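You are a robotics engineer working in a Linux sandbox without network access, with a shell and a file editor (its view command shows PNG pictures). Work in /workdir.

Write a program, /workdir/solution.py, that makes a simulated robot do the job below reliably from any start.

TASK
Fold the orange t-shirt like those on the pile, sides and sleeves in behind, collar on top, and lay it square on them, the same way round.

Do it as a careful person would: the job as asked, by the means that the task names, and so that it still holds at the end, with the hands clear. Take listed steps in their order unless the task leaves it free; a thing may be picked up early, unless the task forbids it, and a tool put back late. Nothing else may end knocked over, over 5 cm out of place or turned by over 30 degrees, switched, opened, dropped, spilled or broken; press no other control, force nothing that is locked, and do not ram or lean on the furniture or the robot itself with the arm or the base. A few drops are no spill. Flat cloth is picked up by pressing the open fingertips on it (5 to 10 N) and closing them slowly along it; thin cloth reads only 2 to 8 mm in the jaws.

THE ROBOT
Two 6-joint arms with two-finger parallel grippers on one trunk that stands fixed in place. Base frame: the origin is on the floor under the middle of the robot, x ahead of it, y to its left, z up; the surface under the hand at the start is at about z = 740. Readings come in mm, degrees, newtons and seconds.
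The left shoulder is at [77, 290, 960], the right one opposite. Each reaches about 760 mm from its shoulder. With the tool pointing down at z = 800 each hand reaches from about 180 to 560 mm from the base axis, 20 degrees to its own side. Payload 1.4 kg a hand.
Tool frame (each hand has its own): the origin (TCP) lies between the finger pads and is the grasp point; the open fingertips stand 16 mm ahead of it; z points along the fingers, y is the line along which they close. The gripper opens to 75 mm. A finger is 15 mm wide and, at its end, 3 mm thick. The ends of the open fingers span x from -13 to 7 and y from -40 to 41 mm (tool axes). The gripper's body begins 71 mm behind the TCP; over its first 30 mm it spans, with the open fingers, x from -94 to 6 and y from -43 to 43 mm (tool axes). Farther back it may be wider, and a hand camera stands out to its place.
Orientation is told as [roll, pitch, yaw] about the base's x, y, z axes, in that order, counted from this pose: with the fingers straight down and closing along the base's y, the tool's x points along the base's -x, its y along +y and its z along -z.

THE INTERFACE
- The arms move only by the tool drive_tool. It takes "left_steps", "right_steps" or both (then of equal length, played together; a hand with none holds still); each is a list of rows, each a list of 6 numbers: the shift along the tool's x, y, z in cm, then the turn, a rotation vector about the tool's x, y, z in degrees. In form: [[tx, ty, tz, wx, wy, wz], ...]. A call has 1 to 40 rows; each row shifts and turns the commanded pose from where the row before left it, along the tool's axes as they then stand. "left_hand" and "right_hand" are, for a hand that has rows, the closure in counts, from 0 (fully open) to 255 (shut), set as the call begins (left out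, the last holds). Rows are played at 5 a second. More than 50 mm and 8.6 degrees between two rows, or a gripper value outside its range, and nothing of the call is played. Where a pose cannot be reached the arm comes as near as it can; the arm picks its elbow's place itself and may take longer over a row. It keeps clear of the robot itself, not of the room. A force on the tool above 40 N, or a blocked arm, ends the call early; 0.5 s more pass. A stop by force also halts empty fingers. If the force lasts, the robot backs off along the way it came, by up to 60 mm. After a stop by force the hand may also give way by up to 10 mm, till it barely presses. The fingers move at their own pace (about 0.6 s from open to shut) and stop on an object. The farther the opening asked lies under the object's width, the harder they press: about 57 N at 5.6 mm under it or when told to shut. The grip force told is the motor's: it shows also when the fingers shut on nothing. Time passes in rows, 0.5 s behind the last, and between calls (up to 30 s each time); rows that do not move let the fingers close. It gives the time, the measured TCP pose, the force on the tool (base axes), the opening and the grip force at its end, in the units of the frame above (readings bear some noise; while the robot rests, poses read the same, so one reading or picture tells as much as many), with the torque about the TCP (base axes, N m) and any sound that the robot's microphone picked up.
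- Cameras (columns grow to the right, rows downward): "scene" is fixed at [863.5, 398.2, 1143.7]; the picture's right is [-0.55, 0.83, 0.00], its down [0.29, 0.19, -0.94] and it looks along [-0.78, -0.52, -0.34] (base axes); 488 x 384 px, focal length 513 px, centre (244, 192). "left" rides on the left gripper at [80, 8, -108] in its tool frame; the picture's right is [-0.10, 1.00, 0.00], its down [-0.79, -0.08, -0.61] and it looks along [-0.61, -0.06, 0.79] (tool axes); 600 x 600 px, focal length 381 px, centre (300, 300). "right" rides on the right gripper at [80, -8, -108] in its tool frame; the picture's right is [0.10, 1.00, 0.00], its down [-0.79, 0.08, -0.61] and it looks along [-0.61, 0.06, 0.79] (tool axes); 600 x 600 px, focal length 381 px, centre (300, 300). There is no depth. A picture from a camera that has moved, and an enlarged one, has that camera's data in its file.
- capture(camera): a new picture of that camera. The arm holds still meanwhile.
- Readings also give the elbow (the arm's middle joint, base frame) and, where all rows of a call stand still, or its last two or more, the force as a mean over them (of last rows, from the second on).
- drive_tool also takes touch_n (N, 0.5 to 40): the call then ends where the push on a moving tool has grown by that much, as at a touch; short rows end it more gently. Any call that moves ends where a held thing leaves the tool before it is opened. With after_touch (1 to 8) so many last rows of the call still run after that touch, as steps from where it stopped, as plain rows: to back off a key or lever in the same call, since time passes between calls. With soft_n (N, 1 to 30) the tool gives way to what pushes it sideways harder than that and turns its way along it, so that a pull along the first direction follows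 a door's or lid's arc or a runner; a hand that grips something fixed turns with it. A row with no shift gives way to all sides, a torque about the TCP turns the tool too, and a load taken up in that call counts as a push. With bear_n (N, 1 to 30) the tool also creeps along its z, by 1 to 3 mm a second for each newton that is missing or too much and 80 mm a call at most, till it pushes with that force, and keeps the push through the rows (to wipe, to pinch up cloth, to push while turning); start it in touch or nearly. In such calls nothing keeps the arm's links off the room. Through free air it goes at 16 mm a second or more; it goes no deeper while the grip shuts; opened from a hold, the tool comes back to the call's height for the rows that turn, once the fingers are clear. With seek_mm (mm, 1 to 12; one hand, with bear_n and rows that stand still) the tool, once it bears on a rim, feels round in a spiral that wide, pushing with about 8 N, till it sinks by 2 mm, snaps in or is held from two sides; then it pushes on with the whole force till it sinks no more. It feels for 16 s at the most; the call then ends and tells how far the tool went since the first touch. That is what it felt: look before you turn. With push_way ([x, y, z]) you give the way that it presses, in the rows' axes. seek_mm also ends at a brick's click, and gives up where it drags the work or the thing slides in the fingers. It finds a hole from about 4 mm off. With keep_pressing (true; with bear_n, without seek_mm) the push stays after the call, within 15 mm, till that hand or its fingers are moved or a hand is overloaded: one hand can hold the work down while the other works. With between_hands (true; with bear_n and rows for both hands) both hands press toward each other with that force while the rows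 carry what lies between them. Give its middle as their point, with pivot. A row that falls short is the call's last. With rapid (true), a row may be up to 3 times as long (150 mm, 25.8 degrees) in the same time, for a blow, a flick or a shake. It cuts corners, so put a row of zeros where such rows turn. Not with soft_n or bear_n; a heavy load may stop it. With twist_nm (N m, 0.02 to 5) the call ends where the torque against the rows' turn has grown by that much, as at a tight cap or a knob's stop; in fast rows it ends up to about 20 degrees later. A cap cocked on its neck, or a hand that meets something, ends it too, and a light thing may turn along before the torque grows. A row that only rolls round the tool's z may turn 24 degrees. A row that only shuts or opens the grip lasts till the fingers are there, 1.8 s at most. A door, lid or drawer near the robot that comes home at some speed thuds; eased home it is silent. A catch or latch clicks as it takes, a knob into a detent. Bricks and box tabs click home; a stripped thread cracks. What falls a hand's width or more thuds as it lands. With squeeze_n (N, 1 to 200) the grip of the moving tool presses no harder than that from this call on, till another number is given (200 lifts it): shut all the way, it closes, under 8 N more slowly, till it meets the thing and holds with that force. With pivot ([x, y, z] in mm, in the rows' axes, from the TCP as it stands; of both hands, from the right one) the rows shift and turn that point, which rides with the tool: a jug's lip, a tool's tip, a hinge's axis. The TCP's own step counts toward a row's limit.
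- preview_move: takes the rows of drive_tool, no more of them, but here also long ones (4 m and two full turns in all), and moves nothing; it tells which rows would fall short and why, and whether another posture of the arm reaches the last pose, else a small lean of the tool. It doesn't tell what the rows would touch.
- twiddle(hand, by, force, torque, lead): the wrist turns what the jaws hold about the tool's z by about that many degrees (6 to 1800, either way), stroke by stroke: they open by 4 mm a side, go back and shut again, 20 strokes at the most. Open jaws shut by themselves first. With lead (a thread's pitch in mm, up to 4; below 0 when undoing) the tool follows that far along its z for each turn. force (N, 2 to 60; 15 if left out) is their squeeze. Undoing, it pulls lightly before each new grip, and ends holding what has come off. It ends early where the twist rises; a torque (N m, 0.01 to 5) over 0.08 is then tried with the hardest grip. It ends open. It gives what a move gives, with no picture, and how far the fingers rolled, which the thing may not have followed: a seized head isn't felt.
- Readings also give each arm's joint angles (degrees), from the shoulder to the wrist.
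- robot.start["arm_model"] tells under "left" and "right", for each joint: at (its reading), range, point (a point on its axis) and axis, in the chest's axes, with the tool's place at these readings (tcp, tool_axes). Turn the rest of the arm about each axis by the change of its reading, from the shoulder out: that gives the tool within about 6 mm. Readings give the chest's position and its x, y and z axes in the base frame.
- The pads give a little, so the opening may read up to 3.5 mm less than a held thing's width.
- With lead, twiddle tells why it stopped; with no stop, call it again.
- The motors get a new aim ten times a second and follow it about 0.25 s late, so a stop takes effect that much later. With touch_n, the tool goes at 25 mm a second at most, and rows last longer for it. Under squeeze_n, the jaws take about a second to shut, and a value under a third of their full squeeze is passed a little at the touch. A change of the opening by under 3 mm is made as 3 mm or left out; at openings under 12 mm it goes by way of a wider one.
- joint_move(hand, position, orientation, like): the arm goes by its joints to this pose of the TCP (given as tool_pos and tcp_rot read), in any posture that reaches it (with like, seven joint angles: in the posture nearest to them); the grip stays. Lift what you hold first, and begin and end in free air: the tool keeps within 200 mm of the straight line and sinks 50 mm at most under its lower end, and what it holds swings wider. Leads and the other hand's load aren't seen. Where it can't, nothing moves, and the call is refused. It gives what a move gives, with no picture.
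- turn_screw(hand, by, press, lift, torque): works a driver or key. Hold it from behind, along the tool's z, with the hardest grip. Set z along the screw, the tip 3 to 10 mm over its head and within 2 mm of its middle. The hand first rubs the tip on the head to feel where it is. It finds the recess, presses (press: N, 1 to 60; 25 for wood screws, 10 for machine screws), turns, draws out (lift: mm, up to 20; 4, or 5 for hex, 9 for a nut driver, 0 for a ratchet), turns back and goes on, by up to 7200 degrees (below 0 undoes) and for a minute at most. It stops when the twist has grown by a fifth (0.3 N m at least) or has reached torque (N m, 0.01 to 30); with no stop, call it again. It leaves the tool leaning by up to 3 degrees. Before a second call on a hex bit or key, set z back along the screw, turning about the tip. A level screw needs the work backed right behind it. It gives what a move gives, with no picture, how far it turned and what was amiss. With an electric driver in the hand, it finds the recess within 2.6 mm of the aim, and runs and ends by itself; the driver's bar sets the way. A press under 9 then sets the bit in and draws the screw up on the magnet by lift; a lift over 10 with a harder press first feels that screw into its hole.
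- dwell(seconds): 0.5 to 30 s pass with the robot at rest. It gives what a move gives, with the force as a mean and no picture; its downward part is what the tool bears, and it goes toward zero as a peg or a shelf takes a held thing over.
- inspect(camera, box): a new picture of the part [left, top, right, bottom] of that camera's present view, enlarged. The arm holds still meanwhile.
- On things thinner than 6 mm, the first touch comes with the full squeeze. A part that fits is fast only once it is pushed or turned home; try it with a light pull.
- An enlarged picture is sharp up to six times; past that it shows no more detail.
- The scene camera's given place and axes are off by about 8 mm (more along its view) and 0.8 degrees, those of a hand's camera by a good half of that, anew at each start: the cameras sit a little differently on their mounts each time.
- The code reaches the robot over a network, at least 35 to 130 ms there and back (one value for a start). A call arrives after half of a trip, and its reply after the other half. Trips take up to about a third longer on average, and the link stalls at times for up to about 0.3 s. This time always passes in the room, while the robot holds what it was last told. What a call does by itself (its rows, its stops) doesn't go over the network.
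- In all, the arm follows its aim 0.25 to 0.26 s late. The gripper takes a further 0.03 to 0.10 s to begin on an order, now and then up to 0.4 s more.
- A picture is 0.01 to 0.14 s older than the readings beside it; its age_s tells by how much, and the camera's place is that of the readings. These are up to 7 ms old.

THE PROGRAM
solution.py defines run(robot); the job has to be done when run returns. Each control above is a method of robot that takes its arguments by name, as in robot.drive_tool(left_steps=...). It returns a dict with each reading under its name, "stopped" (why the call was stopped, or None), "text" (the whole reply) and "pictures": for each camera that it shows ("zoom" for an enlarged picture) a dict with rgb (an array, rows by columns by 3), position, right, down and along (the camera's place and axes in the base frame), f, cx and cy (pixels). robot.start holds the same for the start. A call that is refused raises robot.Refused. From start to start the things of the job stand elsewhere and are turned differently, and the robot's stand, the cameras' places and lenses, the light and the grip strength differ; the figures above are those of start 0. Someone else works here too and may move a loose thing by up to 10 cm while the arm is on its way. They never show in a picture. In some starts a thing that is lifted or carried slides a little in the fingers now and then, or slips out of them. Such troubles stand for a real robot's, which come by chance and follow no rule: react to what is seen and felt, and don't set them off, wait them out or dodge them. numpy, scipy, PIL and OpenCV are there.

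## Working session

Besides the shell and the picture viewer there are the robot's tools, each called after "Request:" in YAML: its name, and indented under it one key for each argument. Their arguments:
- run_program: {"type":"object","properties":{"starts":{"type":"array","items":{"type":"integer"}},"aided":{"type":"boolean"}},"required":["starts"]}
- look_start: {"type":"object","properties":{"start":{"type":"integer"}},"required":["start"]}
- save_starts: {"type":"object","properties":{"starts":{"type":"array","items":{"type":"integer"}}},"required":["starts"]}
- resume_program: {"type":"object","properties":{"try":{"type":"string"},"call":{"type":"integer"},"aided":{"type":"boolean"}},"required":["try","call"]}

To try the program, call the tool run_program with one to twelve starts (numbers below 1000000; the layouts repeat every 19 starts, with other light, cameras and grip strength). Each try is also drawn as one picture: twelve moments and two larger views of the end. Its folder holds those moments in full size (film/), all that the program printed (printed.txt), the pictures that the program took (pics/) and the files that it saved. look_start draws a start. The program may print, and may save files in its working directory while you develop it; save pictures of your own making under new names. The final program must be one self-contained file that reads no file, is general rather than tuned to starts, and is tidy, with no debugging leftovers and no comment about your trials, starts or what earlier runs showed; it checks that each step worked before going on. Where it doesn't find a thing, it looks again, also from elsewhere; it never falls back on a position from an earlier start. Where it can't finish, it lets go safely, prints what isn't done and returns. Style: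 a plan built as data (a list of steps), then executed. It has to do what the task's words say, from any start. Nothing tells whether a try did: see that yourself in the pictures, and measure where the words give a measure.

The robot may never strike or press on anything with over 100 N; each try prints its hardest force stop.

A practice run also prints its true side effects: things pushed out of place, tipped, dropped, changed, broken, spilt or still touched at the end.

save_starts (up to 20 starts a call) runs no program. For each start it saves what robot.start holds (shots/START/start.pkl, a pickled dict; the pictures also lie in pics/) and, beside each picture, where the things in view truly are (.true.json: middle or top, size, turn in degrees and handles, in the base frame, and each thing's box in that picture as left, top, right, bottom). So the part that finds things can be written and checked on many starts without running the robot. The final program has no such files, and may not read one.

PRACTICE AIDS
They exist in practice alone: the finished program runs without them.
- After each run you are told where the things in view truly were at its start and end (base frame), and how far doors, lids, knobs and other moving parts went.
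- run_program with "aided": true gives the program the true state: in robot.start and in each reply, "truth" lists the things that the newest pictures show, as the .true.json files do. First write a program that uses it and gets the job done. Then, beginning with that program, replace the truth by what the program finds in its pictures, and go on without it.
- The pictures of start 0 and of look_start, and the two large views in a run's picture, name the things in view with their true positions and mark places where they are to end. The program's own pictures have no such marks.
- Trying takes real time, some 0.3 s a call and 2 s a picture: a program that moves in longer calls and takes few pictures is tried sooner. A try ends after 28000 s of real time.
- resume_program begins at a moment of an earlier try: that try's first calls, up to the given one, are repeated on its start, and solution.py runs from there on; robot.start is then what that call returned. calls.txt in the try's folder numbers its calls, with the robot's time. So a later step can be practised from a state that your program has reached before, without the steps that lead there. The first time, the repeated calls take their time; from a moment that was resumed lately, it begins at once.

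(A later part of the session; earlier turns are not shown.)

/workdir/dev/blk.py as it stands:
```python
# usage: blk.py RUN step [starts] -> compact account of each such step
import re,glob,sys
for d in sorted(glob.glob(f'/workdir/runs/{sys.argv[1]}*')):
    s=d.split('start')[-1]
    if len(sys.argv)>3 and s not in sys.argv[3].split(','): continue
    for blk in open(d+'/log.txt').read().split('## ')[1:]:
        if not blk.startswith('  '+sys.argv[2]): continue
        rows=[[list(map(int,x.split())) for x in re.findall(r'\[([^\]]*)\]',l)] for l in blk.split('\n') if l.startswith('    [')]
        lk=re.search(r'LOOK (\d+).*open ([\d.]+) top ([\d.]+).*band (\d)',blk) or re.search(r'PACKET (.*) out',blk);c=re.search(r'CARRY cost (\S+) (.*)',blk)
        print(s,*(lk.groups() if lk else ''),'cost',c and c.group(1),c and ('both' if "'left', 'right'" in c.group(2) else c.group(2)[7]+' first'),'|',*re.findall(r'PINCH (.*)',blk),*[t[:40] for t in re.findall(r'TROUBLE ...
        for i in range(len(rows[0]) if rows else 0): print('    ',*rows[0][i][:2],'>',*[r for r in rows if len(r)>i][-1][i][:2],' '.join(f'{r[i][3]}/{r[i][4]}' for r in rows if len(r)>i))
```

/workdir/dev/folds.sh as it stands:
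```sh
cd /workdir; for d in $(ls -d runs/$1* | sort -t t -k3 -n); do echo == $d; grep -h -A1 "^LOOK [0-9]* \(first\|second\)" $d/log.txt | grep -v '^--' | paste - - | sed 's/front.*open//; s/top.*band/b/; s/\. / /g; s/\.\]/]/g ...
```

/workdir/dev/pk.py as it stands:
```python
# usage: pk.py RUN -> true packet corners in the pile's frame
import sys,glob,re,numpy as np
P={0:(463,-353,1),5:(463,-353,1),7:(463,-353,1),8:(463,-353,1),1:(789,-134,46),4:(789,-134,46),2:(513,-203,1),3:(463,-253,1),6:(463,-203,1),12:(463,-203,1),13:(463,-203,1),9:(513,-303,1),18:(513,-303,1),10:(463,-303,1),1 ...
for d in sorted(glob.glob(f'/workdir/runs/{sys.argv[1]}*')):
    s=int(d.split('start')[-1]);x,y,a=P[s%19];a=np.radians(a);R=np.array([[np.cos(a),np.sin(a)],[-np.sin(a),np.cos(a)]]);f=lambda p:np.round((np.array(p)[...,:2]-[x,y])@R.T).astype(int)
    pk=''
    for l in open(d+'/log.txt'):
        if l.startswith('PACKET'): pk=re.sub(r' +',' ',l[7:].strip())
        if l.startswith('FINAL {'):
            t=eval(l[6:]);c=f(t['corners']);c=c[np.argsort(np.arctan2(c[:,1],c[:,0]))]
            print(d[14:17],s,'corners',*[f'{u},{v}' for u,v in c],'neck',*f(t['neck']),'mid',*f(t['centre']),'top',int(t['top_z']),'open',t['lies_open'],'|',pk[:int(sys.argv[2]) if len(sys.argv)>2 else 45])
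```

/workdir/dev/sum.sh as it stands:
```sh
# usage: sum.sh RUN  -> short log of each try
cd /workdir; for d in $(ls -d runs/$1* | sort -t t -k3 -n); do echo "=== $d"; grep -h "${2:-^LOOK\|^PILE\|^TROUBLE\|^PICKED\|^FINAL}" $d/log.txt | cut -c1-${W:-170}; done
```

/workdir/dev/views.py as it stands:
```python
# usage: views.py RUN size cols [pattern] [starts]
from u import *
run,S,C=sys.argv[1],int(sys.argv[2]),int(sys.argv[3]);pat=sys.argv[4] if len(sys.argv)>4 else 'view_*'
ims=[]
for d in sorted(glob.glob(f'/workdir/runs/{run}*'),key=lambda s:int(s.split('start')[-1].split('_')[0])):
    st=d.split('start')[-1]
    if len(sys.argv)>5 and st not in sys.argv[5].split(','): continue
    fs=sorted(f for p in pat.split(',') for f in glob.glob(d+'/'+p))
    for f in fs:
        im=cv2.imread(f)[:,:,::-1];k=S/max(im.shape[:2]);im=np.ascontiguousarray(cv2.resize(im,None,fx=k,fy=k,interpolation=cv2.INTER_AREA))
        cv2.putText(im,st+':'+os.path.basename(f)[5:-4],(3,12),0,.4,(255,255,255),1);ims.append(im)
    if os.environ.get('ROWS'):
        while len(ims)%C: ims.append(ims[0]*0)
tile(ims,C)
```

```bash
cd /workdir; sh dev/sum.sh 039 '^LOOK\|^PILE\|^TROUBLE\|^PACKET\|^DONE' | cut -c1-130 | sed 's/front/f/;s/print/p/;s/spread mid/sp/' ; python3 dev/x1.py 39; python3 dev/pk.py 039; cd dev; ROWS=1 python3 views.py 039 175 11 'view_*spread*,view_*first*,view_*second*,view_*final*,view_*and_la*'
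```

```text
=== runs/039_start1064
PILE [ 467.9 -336.8] 3.5 [  3.  224.5 -91.3  92.7] 774.6 table 739.2 WORK [470. 110.] 16.0
LOOK 15 find_s mid [494.9  63. ] f 0 p 0.01 open 0.24 top 813.0 held [] band 0
LOOK 34 sp [398.6  -2.7] 143 f 1 p 0.79 open 0.59 top 781.0 held [None] band 0 
LOOK 54 sp [531.   18.2] 100 f 1 p 0.98 open 0.84 top 779.0 held [-1] band 0 
LOOK 69 sp [405.4  28.4] 83 f 1 p 0.98 open 0.88 top 768.0 held [1] band 1 
LOOK 87 sp [458.4  -5.4] 18 f 1 p 0.95 open 0.78 top 771.0 held [0] band 1 
LOOK 100 sp [602.3  38.3] 81 f 1 p 0.95 open 0.75 top 772.0 held [-1] band 1 
LOOK 114 sp [419.9  42.5] 90 f 1 p 0.98 open 0.89 top 771.0 held [1] band 1 
LOOK 126 first_ mid [459.4 124.6] 17 f 1 p 0.96 open 0.71 top 768.0 held [] band 1 
LOOK 137 second mid [464.9 108.2] 15 f 1 p 0.94 open 0.5 top 772.0 held [] band 1 
PACKET 1.0 rise 36 [ 8.8 -0.2] 2.0 out 16 collar/right [-1.5 15.8] fold/left [9.2 3.3]
LOOK 176 find_s mid [512.    5.1] f 1 p 0.33 open 0.31 top 785.0 held [] band 0
DONE None
=== runs/039_start1065
PILE [ 771.4 -137.1] 47.0 [  5.  224.5 -91.3  90.7] 777.5 table 740.6 WORK [500. 150.] 16.0
LOOK 15 find_s mid [473.9 162.2] f 0 p 0.09 open 0.24 top 813.0 held [] band 0
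LOOK 30 sp [538.3 122.1] f 1 p 0.59 open 0.64 top 785.0 held [None] band 0
LOOK 47 sp [477.  188.5] -23 f 1 p 0.97 open 0.92 top 770.0 held [None] band 1 
LOOK 69 first_ mid [571.  181.6] 78 f 1 p 0.97 open 0.87 top 766.0 held [-1] band 1 
LOOK 80 first_ mid [498.6 160.1] 16 f 1 p 0.96 open 0.72 top 766.0 held [] band 1 
LOOK 91 second mid [493.8 144.6] 15 f 1 p 0.94 open 0.48 top 766.0 held [] band 1 
PILEAT drawn [ 639.6 -133.6] 47.0 margin 31 off [-132.9    0.2]
PACKET 1.03 rise 37 [ 2.5 -9.9] -4.5 out 21 collar/right [-4.  15.4] fold/left [20.6 12. ]
PILEAT pushed [704.  -96.2] 44.0 margin 0 off [-68.6  37.5]
PACKET 0.84 rise 36 [ 2.4 -9.8] -4.5 out 15 collar/right [-7.2 10.7] fold/left [15.  12.9]
PILEAT pushed [ 760.9 -133.1] 58.0 margin -78 off [-11.6   0.7]
DONE True
=== runs/039_start1066
PILE [ 491.5 -227.4] -2.0 [  4.  226.  -89.7  91.7] 773.3 table 738.1 WORK [500. 120.] 16.0
LOOK 15 find_s mid [502.  238.6] f 0 p 0.09 open 0.24 top 813.0 held [] band 0
LOOK 29 sp [580.8  72.4] f 0 p 0.1 open 0.52 top 791.0 held [None] band 0
LOOK 51 sp [600.2  86.9] 104 f 1 p 0.92 open 0.72 top 778.0 held [None] band 0 
LOOK 66 sp [636.4  96.1] 102 f 1 p 0.71 open 0.67 top 790.0 held [-1] band 0 
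LOOK 86 sp [441.6 127.1] 87 f 1 p 0.98 open 0.84 top 766.0 held [1] band 1 
LOOK 97 first_ mid [498.9 159.1] 9 f 1 p 0.92 open 0.61 top 777.0 held [] band 0 
LOOK 111 sp [589.  120.8] 79 f 1 p 0.87 open 0.85 top 771.0 held [-1] band 1 
LOOK 124 sp [430.9 125.4] 88 f 1 p 0.98 open 0.87 top 760.0 held [1] band 1 
LOOK 135 first_ mid [503.6 135.3] 14 f 1 p 0.94 open 0.71 top 767.0 held [] band 1 
LOOK 146 second mid [496.8 127. ] 14 f 1 p 0.94 open 0.48 top 765.0 held [] band 1 
PACKET 0.79 rise 37 [-19.1  17.5] 0.0 out 16 collar/right [12.1 -0.8] fold/left [ 7.2 15.7]
DONE True
=== runs/039_start1074
PILE [ 457.6 -297.4] 3.5 [  2.  224.5 -91.7  91.7] 776.2 table 741.2 WORK [470. 110.] 16.0
LOOK 15 find_s mid [494.2  59.9] f 0 p 0.09 open 0.24 top 813.0 held [] band 0
LOOK 29 sp [411.4  41.3] 140 f 1 p 0.65 open 0.55 top 787.0 held [None] band 0 
LOOK 54 sp [560.4  54.7] 83 f 1 p 0.92 open 0.81 top 777.0 held [-1] band 1 
LOOK 65 first_ mid [466.5 115.7] 14 f 1 p 0.95 open 0.67 top 768.0 held [] band 1 
LOOK 76 second mid [464.  105.2] 13 f 1 p 0.91 open 0.49 top 771.0 held [] band 1 
PACKET 1.6 rise 41 [10.3 -5.2] 8.0 out 18 collar/right [-9.7  5. ] fold/left [18.4 17.1]
LOOK 114 find_s mid [497.5  36.1] f 1 p 0.37 open 0.33 top 802.0 held [] band 0
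LOOK 130 sp [341.3  28. ] f 1 p 0.34 open 0.44 top 795.0 held [None] band 0
LOOK 144 sp [579.  69.] f 0 p 0.0 open 0.65 top 784.0 held [None] band 0
LOOK 160 sp [621.4  35.1] -117 f 1 p 0.94 open 0.69 top 772.0 held [None] band 0 
LOOK 176 sp [432.  -21.3] f 0 p 0.03 open 0.59 top 783.0 held [0] band 0
DONE None
=== runs/039_start1075
PILE [ 131.2 -576.9] -44.5 [  5.5 207.5 -91.3  89.3] 775.2 table 740.2 WORK [ 530. -140.] -24.0
LOOK 15 find_s mid [ 399.4 -330.9] f 0 p 0.06 open 0.24 top 813.0 held [] band 0
LOOK 36 sp [ 600.4 -157.8] -123 f 1 p 0.99 open 0.66 top 773.0 held [None] band 0 
LOOK 53 sp [ 587.5 -186.7] f 1 p 0.58 open 0.61 top 785.0 held [1] band 0
LOOK 69 sp [ 478.1 -244. ] -125 f 1 p 0.96 open 0.73 top 771.0 held [None] band 0 
LOOK 84 sp [ 393.5 -305.6] -60 f 1 p 0.97 open 0.77 top 776.0 held [-1] band 1 
LOOK 104 sp [ 549.7 -206.8] -76 f 1 p 0.98 open 0.91 top 771.0 held [1] band 1 
LOOK 118 first_ mid [ 532.  -159.2] -25 f 1 p 0.95 open 0.72 top 771.0 held [] band 1 
LOOK 129 second mid [ 519.3 -143.5] -23 f 1 p 0.71 open 0.43 top 777.0 held [] band 0 
LOOK 153 sp [ 644.2 -168.9] -74 f 1 p 0.83 open 0.62 top 785.0 held [1] band 0 
LOOK 170 sp [ 426.5 -305.4] -66 f 1 p 0.99 open 0.93 top 765.0 held [-1] band 1 
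LOOK 181 first_ mid [ 525.1 -155.8] -24 f 1 p 0.9 open 0.69 top 770.0 held [] band 1 
LOOK 192 second mid [ 521.3 -160.1] -21 f 1 p 0.77 open 0.45 top 777.0 held [] band 1 
DONE None
=== runs/039_start1080
PILE [ 518.4 -236.6] 3.5 [  3.  225.  -91.7  90.7] 775.1 table 738.0 WORK [500. 130.] 16.0
LOOK 15 find_s mid [471.4 196.5] f 0 p 0.06 open 0.24 top 813.0 held [] band 0
LOOK 38 sp [412.5 118. ] 134 f 1 p 0.85 open 0.6 top 777.0 held [None] band 0 
LOOK 63 sp [586.4  95.4] 87 f 1 p 0.93 open 0.75 top 773.0 held [-1] band 0 
LOOK 79 sp [426.2 133.9] 85 f 1 p 0.99 open 0.85 top 776.0 held [1] band 0 
LOOK 93 sp [483.7  74.8] 13 f 1 p 0.97 open 0.75 top 774.0 held [0] band 1 
LOOK 112 sp [596.4 133.4] 80 f 1 p 0.93 open 0.83 top 767.0 held [-1] band 1 
LOOK 126 first_ mid [510.3 146.8] 17 f 1 p 0.95 open 0.72 top 770.0 held [] band 1 
LOOK 137 second mid [505.1 136.4] 13 f 1 p 0.97 open 0.48 top 766.0 held [] band 1 
PACKET 0.53 rise 34 [-9.2 -8.1] 2.5 out 11 collar/right [10.5  6.8] fold/left [6.7 1.3]
DONE True
 0 39 1064 work [470.0, 110.0, 16.0] got  -11   15   1 width [234 236 233] before 0.89 771.0 [1] hang 714 -96 327 -208
 1 39 1065 work [500.0, 150.0, 16.0] got   -1   10   0 width [230 233 237] before 0.87 766.0 [-1] hang 739 -54 351 -163
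 2 39 1066 work [500.0, 120.0, 16.0] got    4   15  -2 width [229 225 231] before 0.87 760.0 [1] hang 733 -69 346 -182
 2 39 1066 work [500.0, 120.0, 16.0] got   -1   39  -7 width [209 200 194] before 0.84 766.0 [1] hang 726 -79 340 -194
10 39 1074 work [470.0, 110.0, 16.0] got   -4    6  -2 width [220 231 248] before 0.81 777.0 [-1] hang 711 -101 321 -202
11 39 1075 work [530.0, -140.0, -24.0] got    2  -19  -1 width [237 236 239] before 0.91 771.0 [1] hang 393 176 760 10
11 39 1075 work [530.0, -140.0, -24.0] got   -5  -16   0 width [224 223 223] before 0.93 765.0 [-1] hang 393 170 762 8
16 39 1080 work [500.0, 130.0, 16.0] got   10   17   1 width [237 240 249] before 0.83 767.0 [-1] hang 728 -77 339 -183
039 1064 corners -119,-78 78,-95 82,75 -105,92 neck 99 -1 mid -20 -5 top 824 open 0.27 | 1.0 rise 36 [ 8.8 -0.2] 2.0 out 16 collar/rig
039 1065 corners -25,-12 -16,182 -210,182 -226,36 neck -9 84 mid -120 95 top 822 open 0.27 | 1.03 rise 37 [ 2.5 -9.9] -4.5 out 21 collar/r
039 1065 corners -124,-79 85,-78 48,112 -142,68 neck 77 18 mid -33 4 top 821 open 0.27 | 0.84 rise 36 [ 2.4 -9.8] -4.5 out 15 collar/r
039 1066 corners -109,-70 113,-70 111,101 -114,89 neck 111 13 mid -16 8 top 821 open 0.29 | 0.79 rise 37 [-19.1 17.5] 0.0 out 16 collar/r
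039 1074 corners -119,-84 82,-78 67,72 -119,101 neck 66 14 mid -38 10 top 833 open 0.27 | 1.6 rise 41 [10.3 -5.2] 8.0 out 18 collar/rig
039 1080 corners -112,-79 103,-91 98,82 -111,83 neck 108 0 mid -13 -2 top 823 open 0.28 | 0.53 rise 34 [-9.2 -8.1] 2.5 out 11 collar/ri
```

View /workdir/pics/a.png

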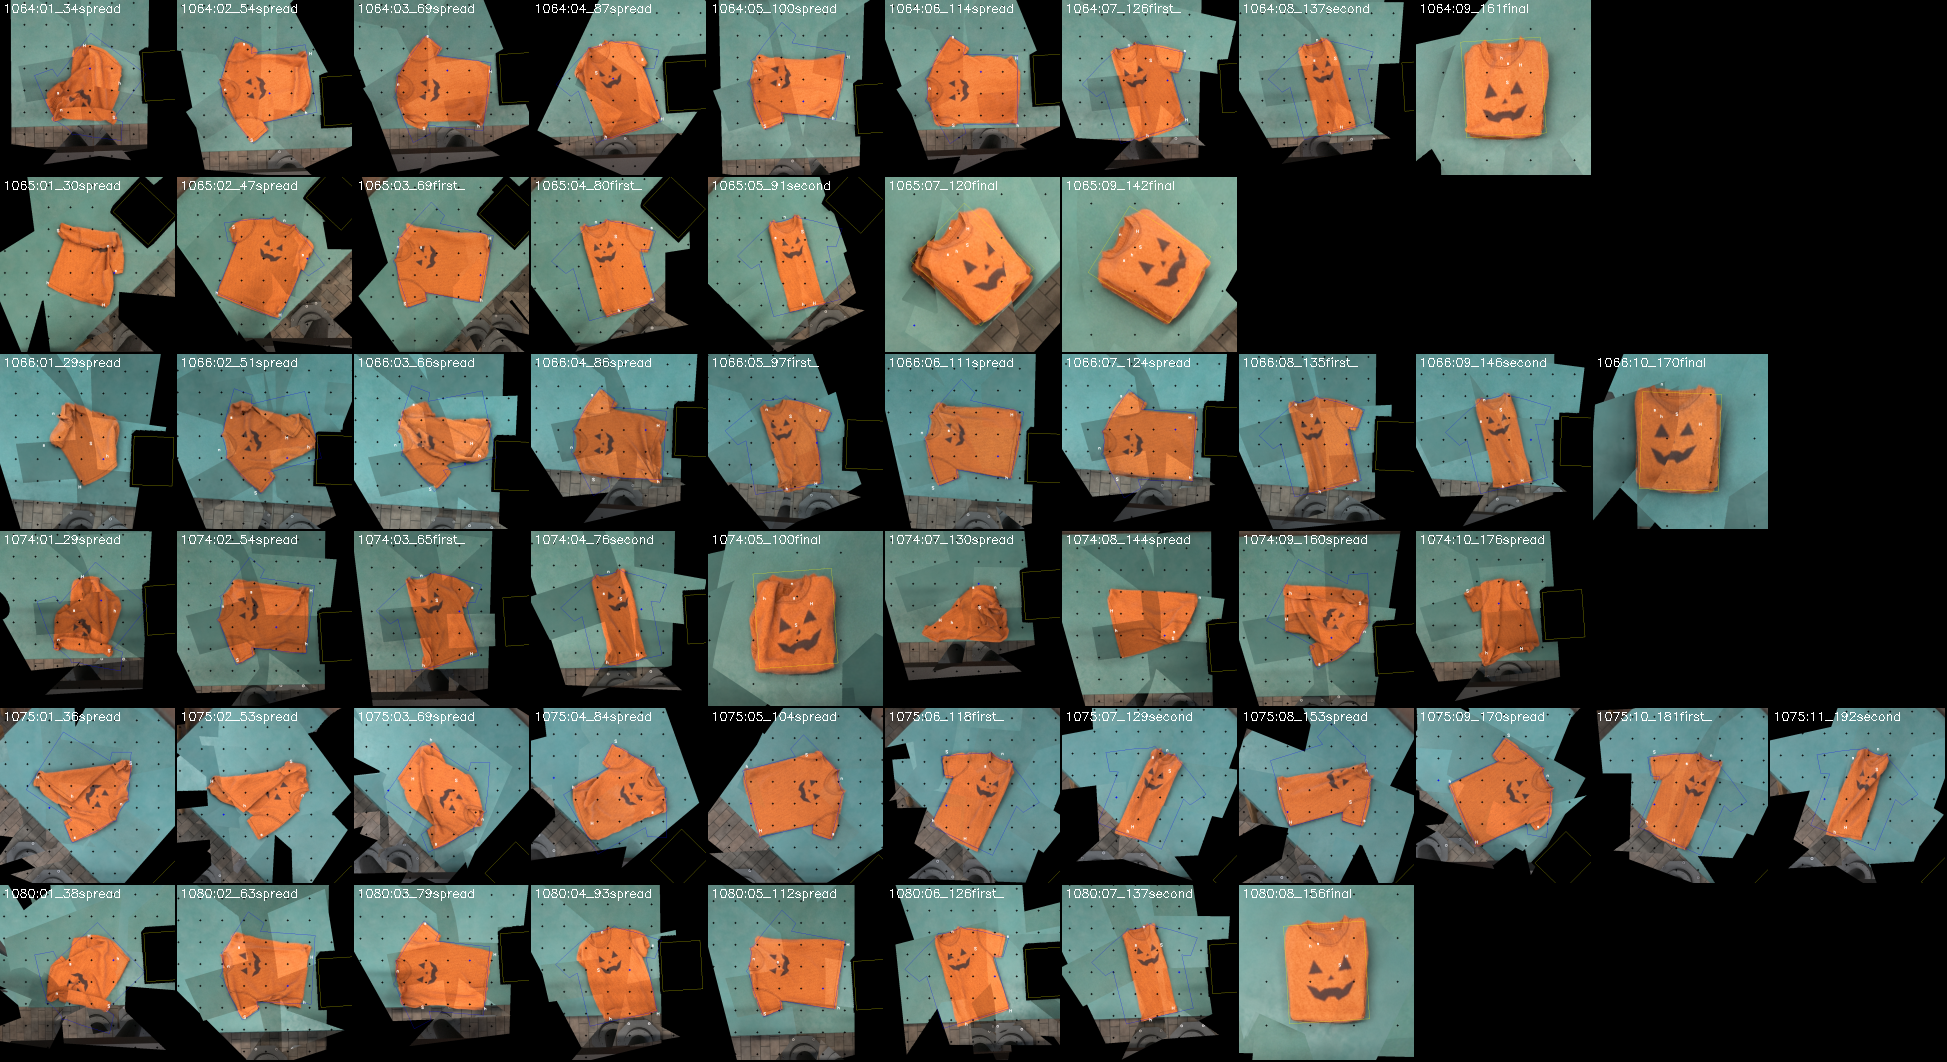

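```bash
cd /workdir/dev; python3 views.py 039 380 5 'view_*final*' 1064,1066,1074,1080; cp ../pics/a.png /tmp/b.png;  python3 views.py 039 380 5 'view_09*final*,view_*second*' 1064,1065,1075; python3 -c "
import cv2,numpy as np
cv2.imwrite('/workdir/pics/a.png',np.vstack([cv2.imread('/tmp/b.png'),cv2.imread('/workdir/pics/a.png')]))"; cd ..; python3 dev/blk.py 039 second; python3 dev/blk.py 039 and_lay; sh dev/folds.sh 039 | grep -v PICKED | cut -c1-200
```

```text
1064 137 0.5 772.0 1 cost 4.0 both | 44 l2.8 r4.0
     643 99 > 666 101 16/38 18/38 23/38 23/38 20/38 16/44
     295 -3 > 273 -13 16/0 18/0 23/16 23/8 5/-15 1/-15
1065 91 0.48 766.0 1 cost 3.8 both | 44 l4.6 r3.8
     688 139 > 699 141 16/44 18/44 23/44 23/44 19/44 1/44
     334 37 > 301 28 16/8 18/8 38/24 38/24 19/8 16/0
1066 146 0.48 765.0 1 cost 4.3 both | 44 l3.0 r2.7
     689 106 > 694 114 0/44 2/44 7/44 7/44 3/44 0/44
     337 13 > 297 11 15/0 17/0 22/16 22/16 18/8 15/0
1074 76 0.49 771.0 1 cost 4.5 both | 44 l3.9 r3.2
     650 86 > 673 87 -1/38 0/38 6/38 6/38 2/38 -2/44
     309 4 > 287 -4 14/0 15/0 21/16 21/16 17/0 28/0
1075 129 0.43 777.0 0 cost 6.7 both | 44 l3.0 r3.4
     391 -15 > 342 -14 -25/16 -27/16 -32/31 -32/31 -29/16 -25/0
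     719 -169 > 711 -186 5/44 3/44 -17/44 -17/44 -14/44 -10/44
1075 192 0.45 777.0 1 cost 4.8 both | 44 l3.0 r2.7
     387 -15 > 343 -15 -23/16 -25/16 -31/31 -30/31 -27/16 -23/8
     711 -155 > 710 -172 -8/44 -10/44 -16/44 -15/44 -12/44 -8/44
1080 137 0.48 766.0 1 cost 4.4 both | 44 l3.1 r3.1
     701 128 > 700 136 1/44 3/44 8/44 8/44 4/44 1/44
     344 23 > 299 20 16/0 18/0 23/16 23/16 19/8 16/0
1064 1.0 rise 36 [ 8.8 -0.2] 2.0 cost 26.6 r first | 68 r6.4 68 l6.4
     447 154 > 370 -291 -75/44 -75/55 -75/67 -54/95 -59/86 -58/86 -84/75 -90/62 -86/55
     471 62 > 376 -396 -75/-30 -75/-45 -75/-62 -120/-61 -120/-61 -120/-61 -99/-44 -86/-30 -86/-30
1065 1.03 rise 37 [ 2.5 -9.9] -4.5 cost 35.9 both | 68 l6.5 r4.9
     468 191 > 535 -164 -75/44 -75/55 -75/67 -46/75 -46/75 -46/75 -43/67 -49/62 -43/55
     493 94 > 616 -240 105/44 105/67 100/67 48/96 48/96 48/96 72/75 62/55 77/55
1066 0.79 rise 37 [-19.1  17.5] 0.0 cost 22.9 r first | 68 r6.5 68 l6.1
     468 167 > 403 -177 -76/44 -76/55 -76/67 -66/80 -66/80 -66/80 -77/67 -92/55 -92/44
     489 79 > 400 -278 -76/-30 -76/-45 -76/-62 -110/-61 -110/-61 -110/-61 -107/-45 -92/-30 -92/-30
1074 1.6 rise 41 [10.3 -5.2] 8.0 cost 23.3 r first | 68 r6.7 68 l7.1
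     441 146 > 354 -251 -77/44 -77/55 -77/67 -71/80 -71/80 -71/80 -86/67 -86/55 -86/44
     461 54 > 362 -355 -77/-30 -77/-45 -77/-62 -103/-59 -103/-59 -103/-59 -99/-44 -86/-30 -86/-30
1080 0.53 rise 34 [-9.2 -8.1] 2.5 cost 31.6 both | 68 l5.2 r5.9
     481 179 > 426 -192 -77/44 -77/55 -77/67 -60/86 -60/86 -60/86 -71/67 -81/62 -87/55
     502 90 > 433 -294 103/44 103/67 98/67 73/67 73/67 73/67 73/67 78/44 93/38
== runs/039_start1064
126 first_ [459.4 124.6] 17 0.71 b 1 	 ends [19 432] [13 432] [13 434] [1 435] [5 432] edges [-168 80] [-219 80] [-152 82] [-152 84] [-149 84] pr [153.6 5.7]
137 second [464.9 108.2] 15 0.5 b 1 	 ends [9 427] [-2 428] [7 428] [4 424] [8 423] edges [-82 83] [-83 83] [-82 84] [-83 82] [-87 86] pr [146.7 -4.2]
PACKET 1.0 rise 36 [8.8 -0.2] 2.0 out 16 collar/right [-1.5 15.8] fold/left [9.2 3.3]
== runs/039_start1065
69 first_ [571 181.6] 78 0.87 b 1 	 ends [12 423] [5 424] [13 427] [10 430] [19 430] edges [-125 185] [-129 225] [-135 161] [-145 157] [-158 154] pr [147.5 0.9]
80 first_ [498.6 160.1] 16 0.72 b 1 	 ends [11 428] [5 428] [14 428] [-4 429] [-2 430] edges [-166 83] [-221 83] [-147 83] [-150 83] [-153 84] pr [144.6 4 ]
91 second [493.8 144.6] 15 0.48 b 1 	 ends [5 428] [0 427] [16 422] [1 422] [5 422] edges [-77 78] [-77 80] [-80 82] [-79 79] [-80 82] pr [143.4 -5.8]
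PACKET 1.03 rise 37 [2.5 -9.9] -4.5 out 21 collar/right [-4 15.4] fold/left [20.6 12 ]
PACKET 0.84 rise 36 [2.4 -9.8] -4.5 out 15 collar/right [-7.2 10.7] fold/left [15 12.9]
== runs/039_start1066
97 first_ [498.9 159.1] 9 0.61 b 0 	 ends [25 433] [23 435] [36 427] [26 180] [nan nan] edges [-169 71] [-223 60] [-158 51] [-159 41] [-152 42] pr [154.6 -4.3]
135 first_ [503.6 135.3] 14 0.71 b 1 	 ends [15 427] [10 427] [17 432] [3 422] [1 416] edges [-168 84] [-222 83] [-150 79] [-149 76] [-150 81] pr [145.6 7.7]
146 second [496.8 127 ] 14 0.48 b 1 	 ends [7 427] [4 426] [18 422] [2 415] [3 412] edges [-82 86] [-83 83] [-82 82] [-81 79] [-87 89] pr [140.3 4.9]
PACKET 0.79 rise 37 [-19.1 17.5] 0.0 out 16 collar/right [12.1 -0.8] fold/left [7.2 15.7]
== runs/039_start1074
65 first_ [466.5 115.7] 14 0.67 b 1 	 ends [16 415] [12 418] [21 424] [12 435] [3 438] edges [-147 85] [-203 84] [-138 82] [-145 86] [-152 96] pr [140.5 -7.6]
76 second [464 105.2] 13 0.49 b 1 	 ends [1 419] [-1 421] [18 425] [5 427] [9 423] edges [-81 85] [-86 85] [-85 81] [-80 78] [-83 98] pr [136.4 -17.6]
PACKET 1.6 rise 41 [10.3 -5.2] 8.0 out 18 collar/right [-9.7 5 ] fold/left [18.4 17.1]
== runs/039_start1075
118 first_ [532 -159.2] -25 0.72 b 1 	 ends [10 438] [-1 438] [10 437] [4 431] [16 425] edges [-82 168] [-84 227] [-84 153] [-84 152] [-84 155] pr [153.9 -3.9]
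129 second [519.3 -143.5] -23 0.43 b 0 	 ends [16 421] [10 422] [18 432] [25 413] [nan nan] edges [-87 54] [-86 59] [-87 61] [-82 66] [-80 65] pr [147.7 2.9]
181 first_ [525.1 -155.8] -24 0.69 b 1 	 ends [-2 431] [0 433] [12 434] [12 426] [17 422] edges [-77 159] [-79 219] [-82 142] [-82 141] [-85 138] pr [148.6 -6 ]
192 second [521.3 -160.1] -21 0.45 b 1 	 ends [193 406] [-2 410] [17 421] [13 428] [20 423] edges [-66 80] [-60 82] [-69 87] [-75 85] [-79 81] pr [144.1 -7.7]
== runs/039_start1080
126 first_ [510.3 146.8] 17 0.72 b 1 	 ends [12 430] [6 431] [10 431] [9 434] [9 430] edges [-176 85] [-217 82] [-152 85] [-155 85] [-158 91] pr [147.6 0.5]
137 second [505.1 136.4] 13 0.48 b 1 	 ends [6 423] [6 423] [11 423] [12 429] [16 426] edges [-73 81] [-79 81] [-83 83] [-81 80] [-81 83] pr [142.2 -10 ]
PACKET 0.53 rise 34 [-9.2 -8.1] 2.5 out 11 collar/right [10.5 6.8] fold/left [6.7 1.3]Traceback (most recent call last):
  File "<string>", line 3, in <module>
    cv2.imwrite('/workdir/pics/a.png',np.vstack([cv2.imread('/tmp/b.png'),cv2.imread('/workdir/pics/a.png')]))
                                      ~~~~~~~~~^^^^^^^^^^^^^^^^^^^^^^^^^^^^^^^^^^^^^^^^^^^^^^^^^^^^^^^^^^^^^^
    return _nx.concatenate(arrs, 0, dtype=dtype, casting=casting)
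           ~~~~~~~~~~~~~~~^^^^^^^^^^^^^^^^^^^^^^^^^^^^^^^^^^^^^^^
ValueError: all the input array dimensions except for the concatenation axis must match exactly, but along dimension 1, the array at index 0 has size 1528 and the array at index 1 has size 1910
```

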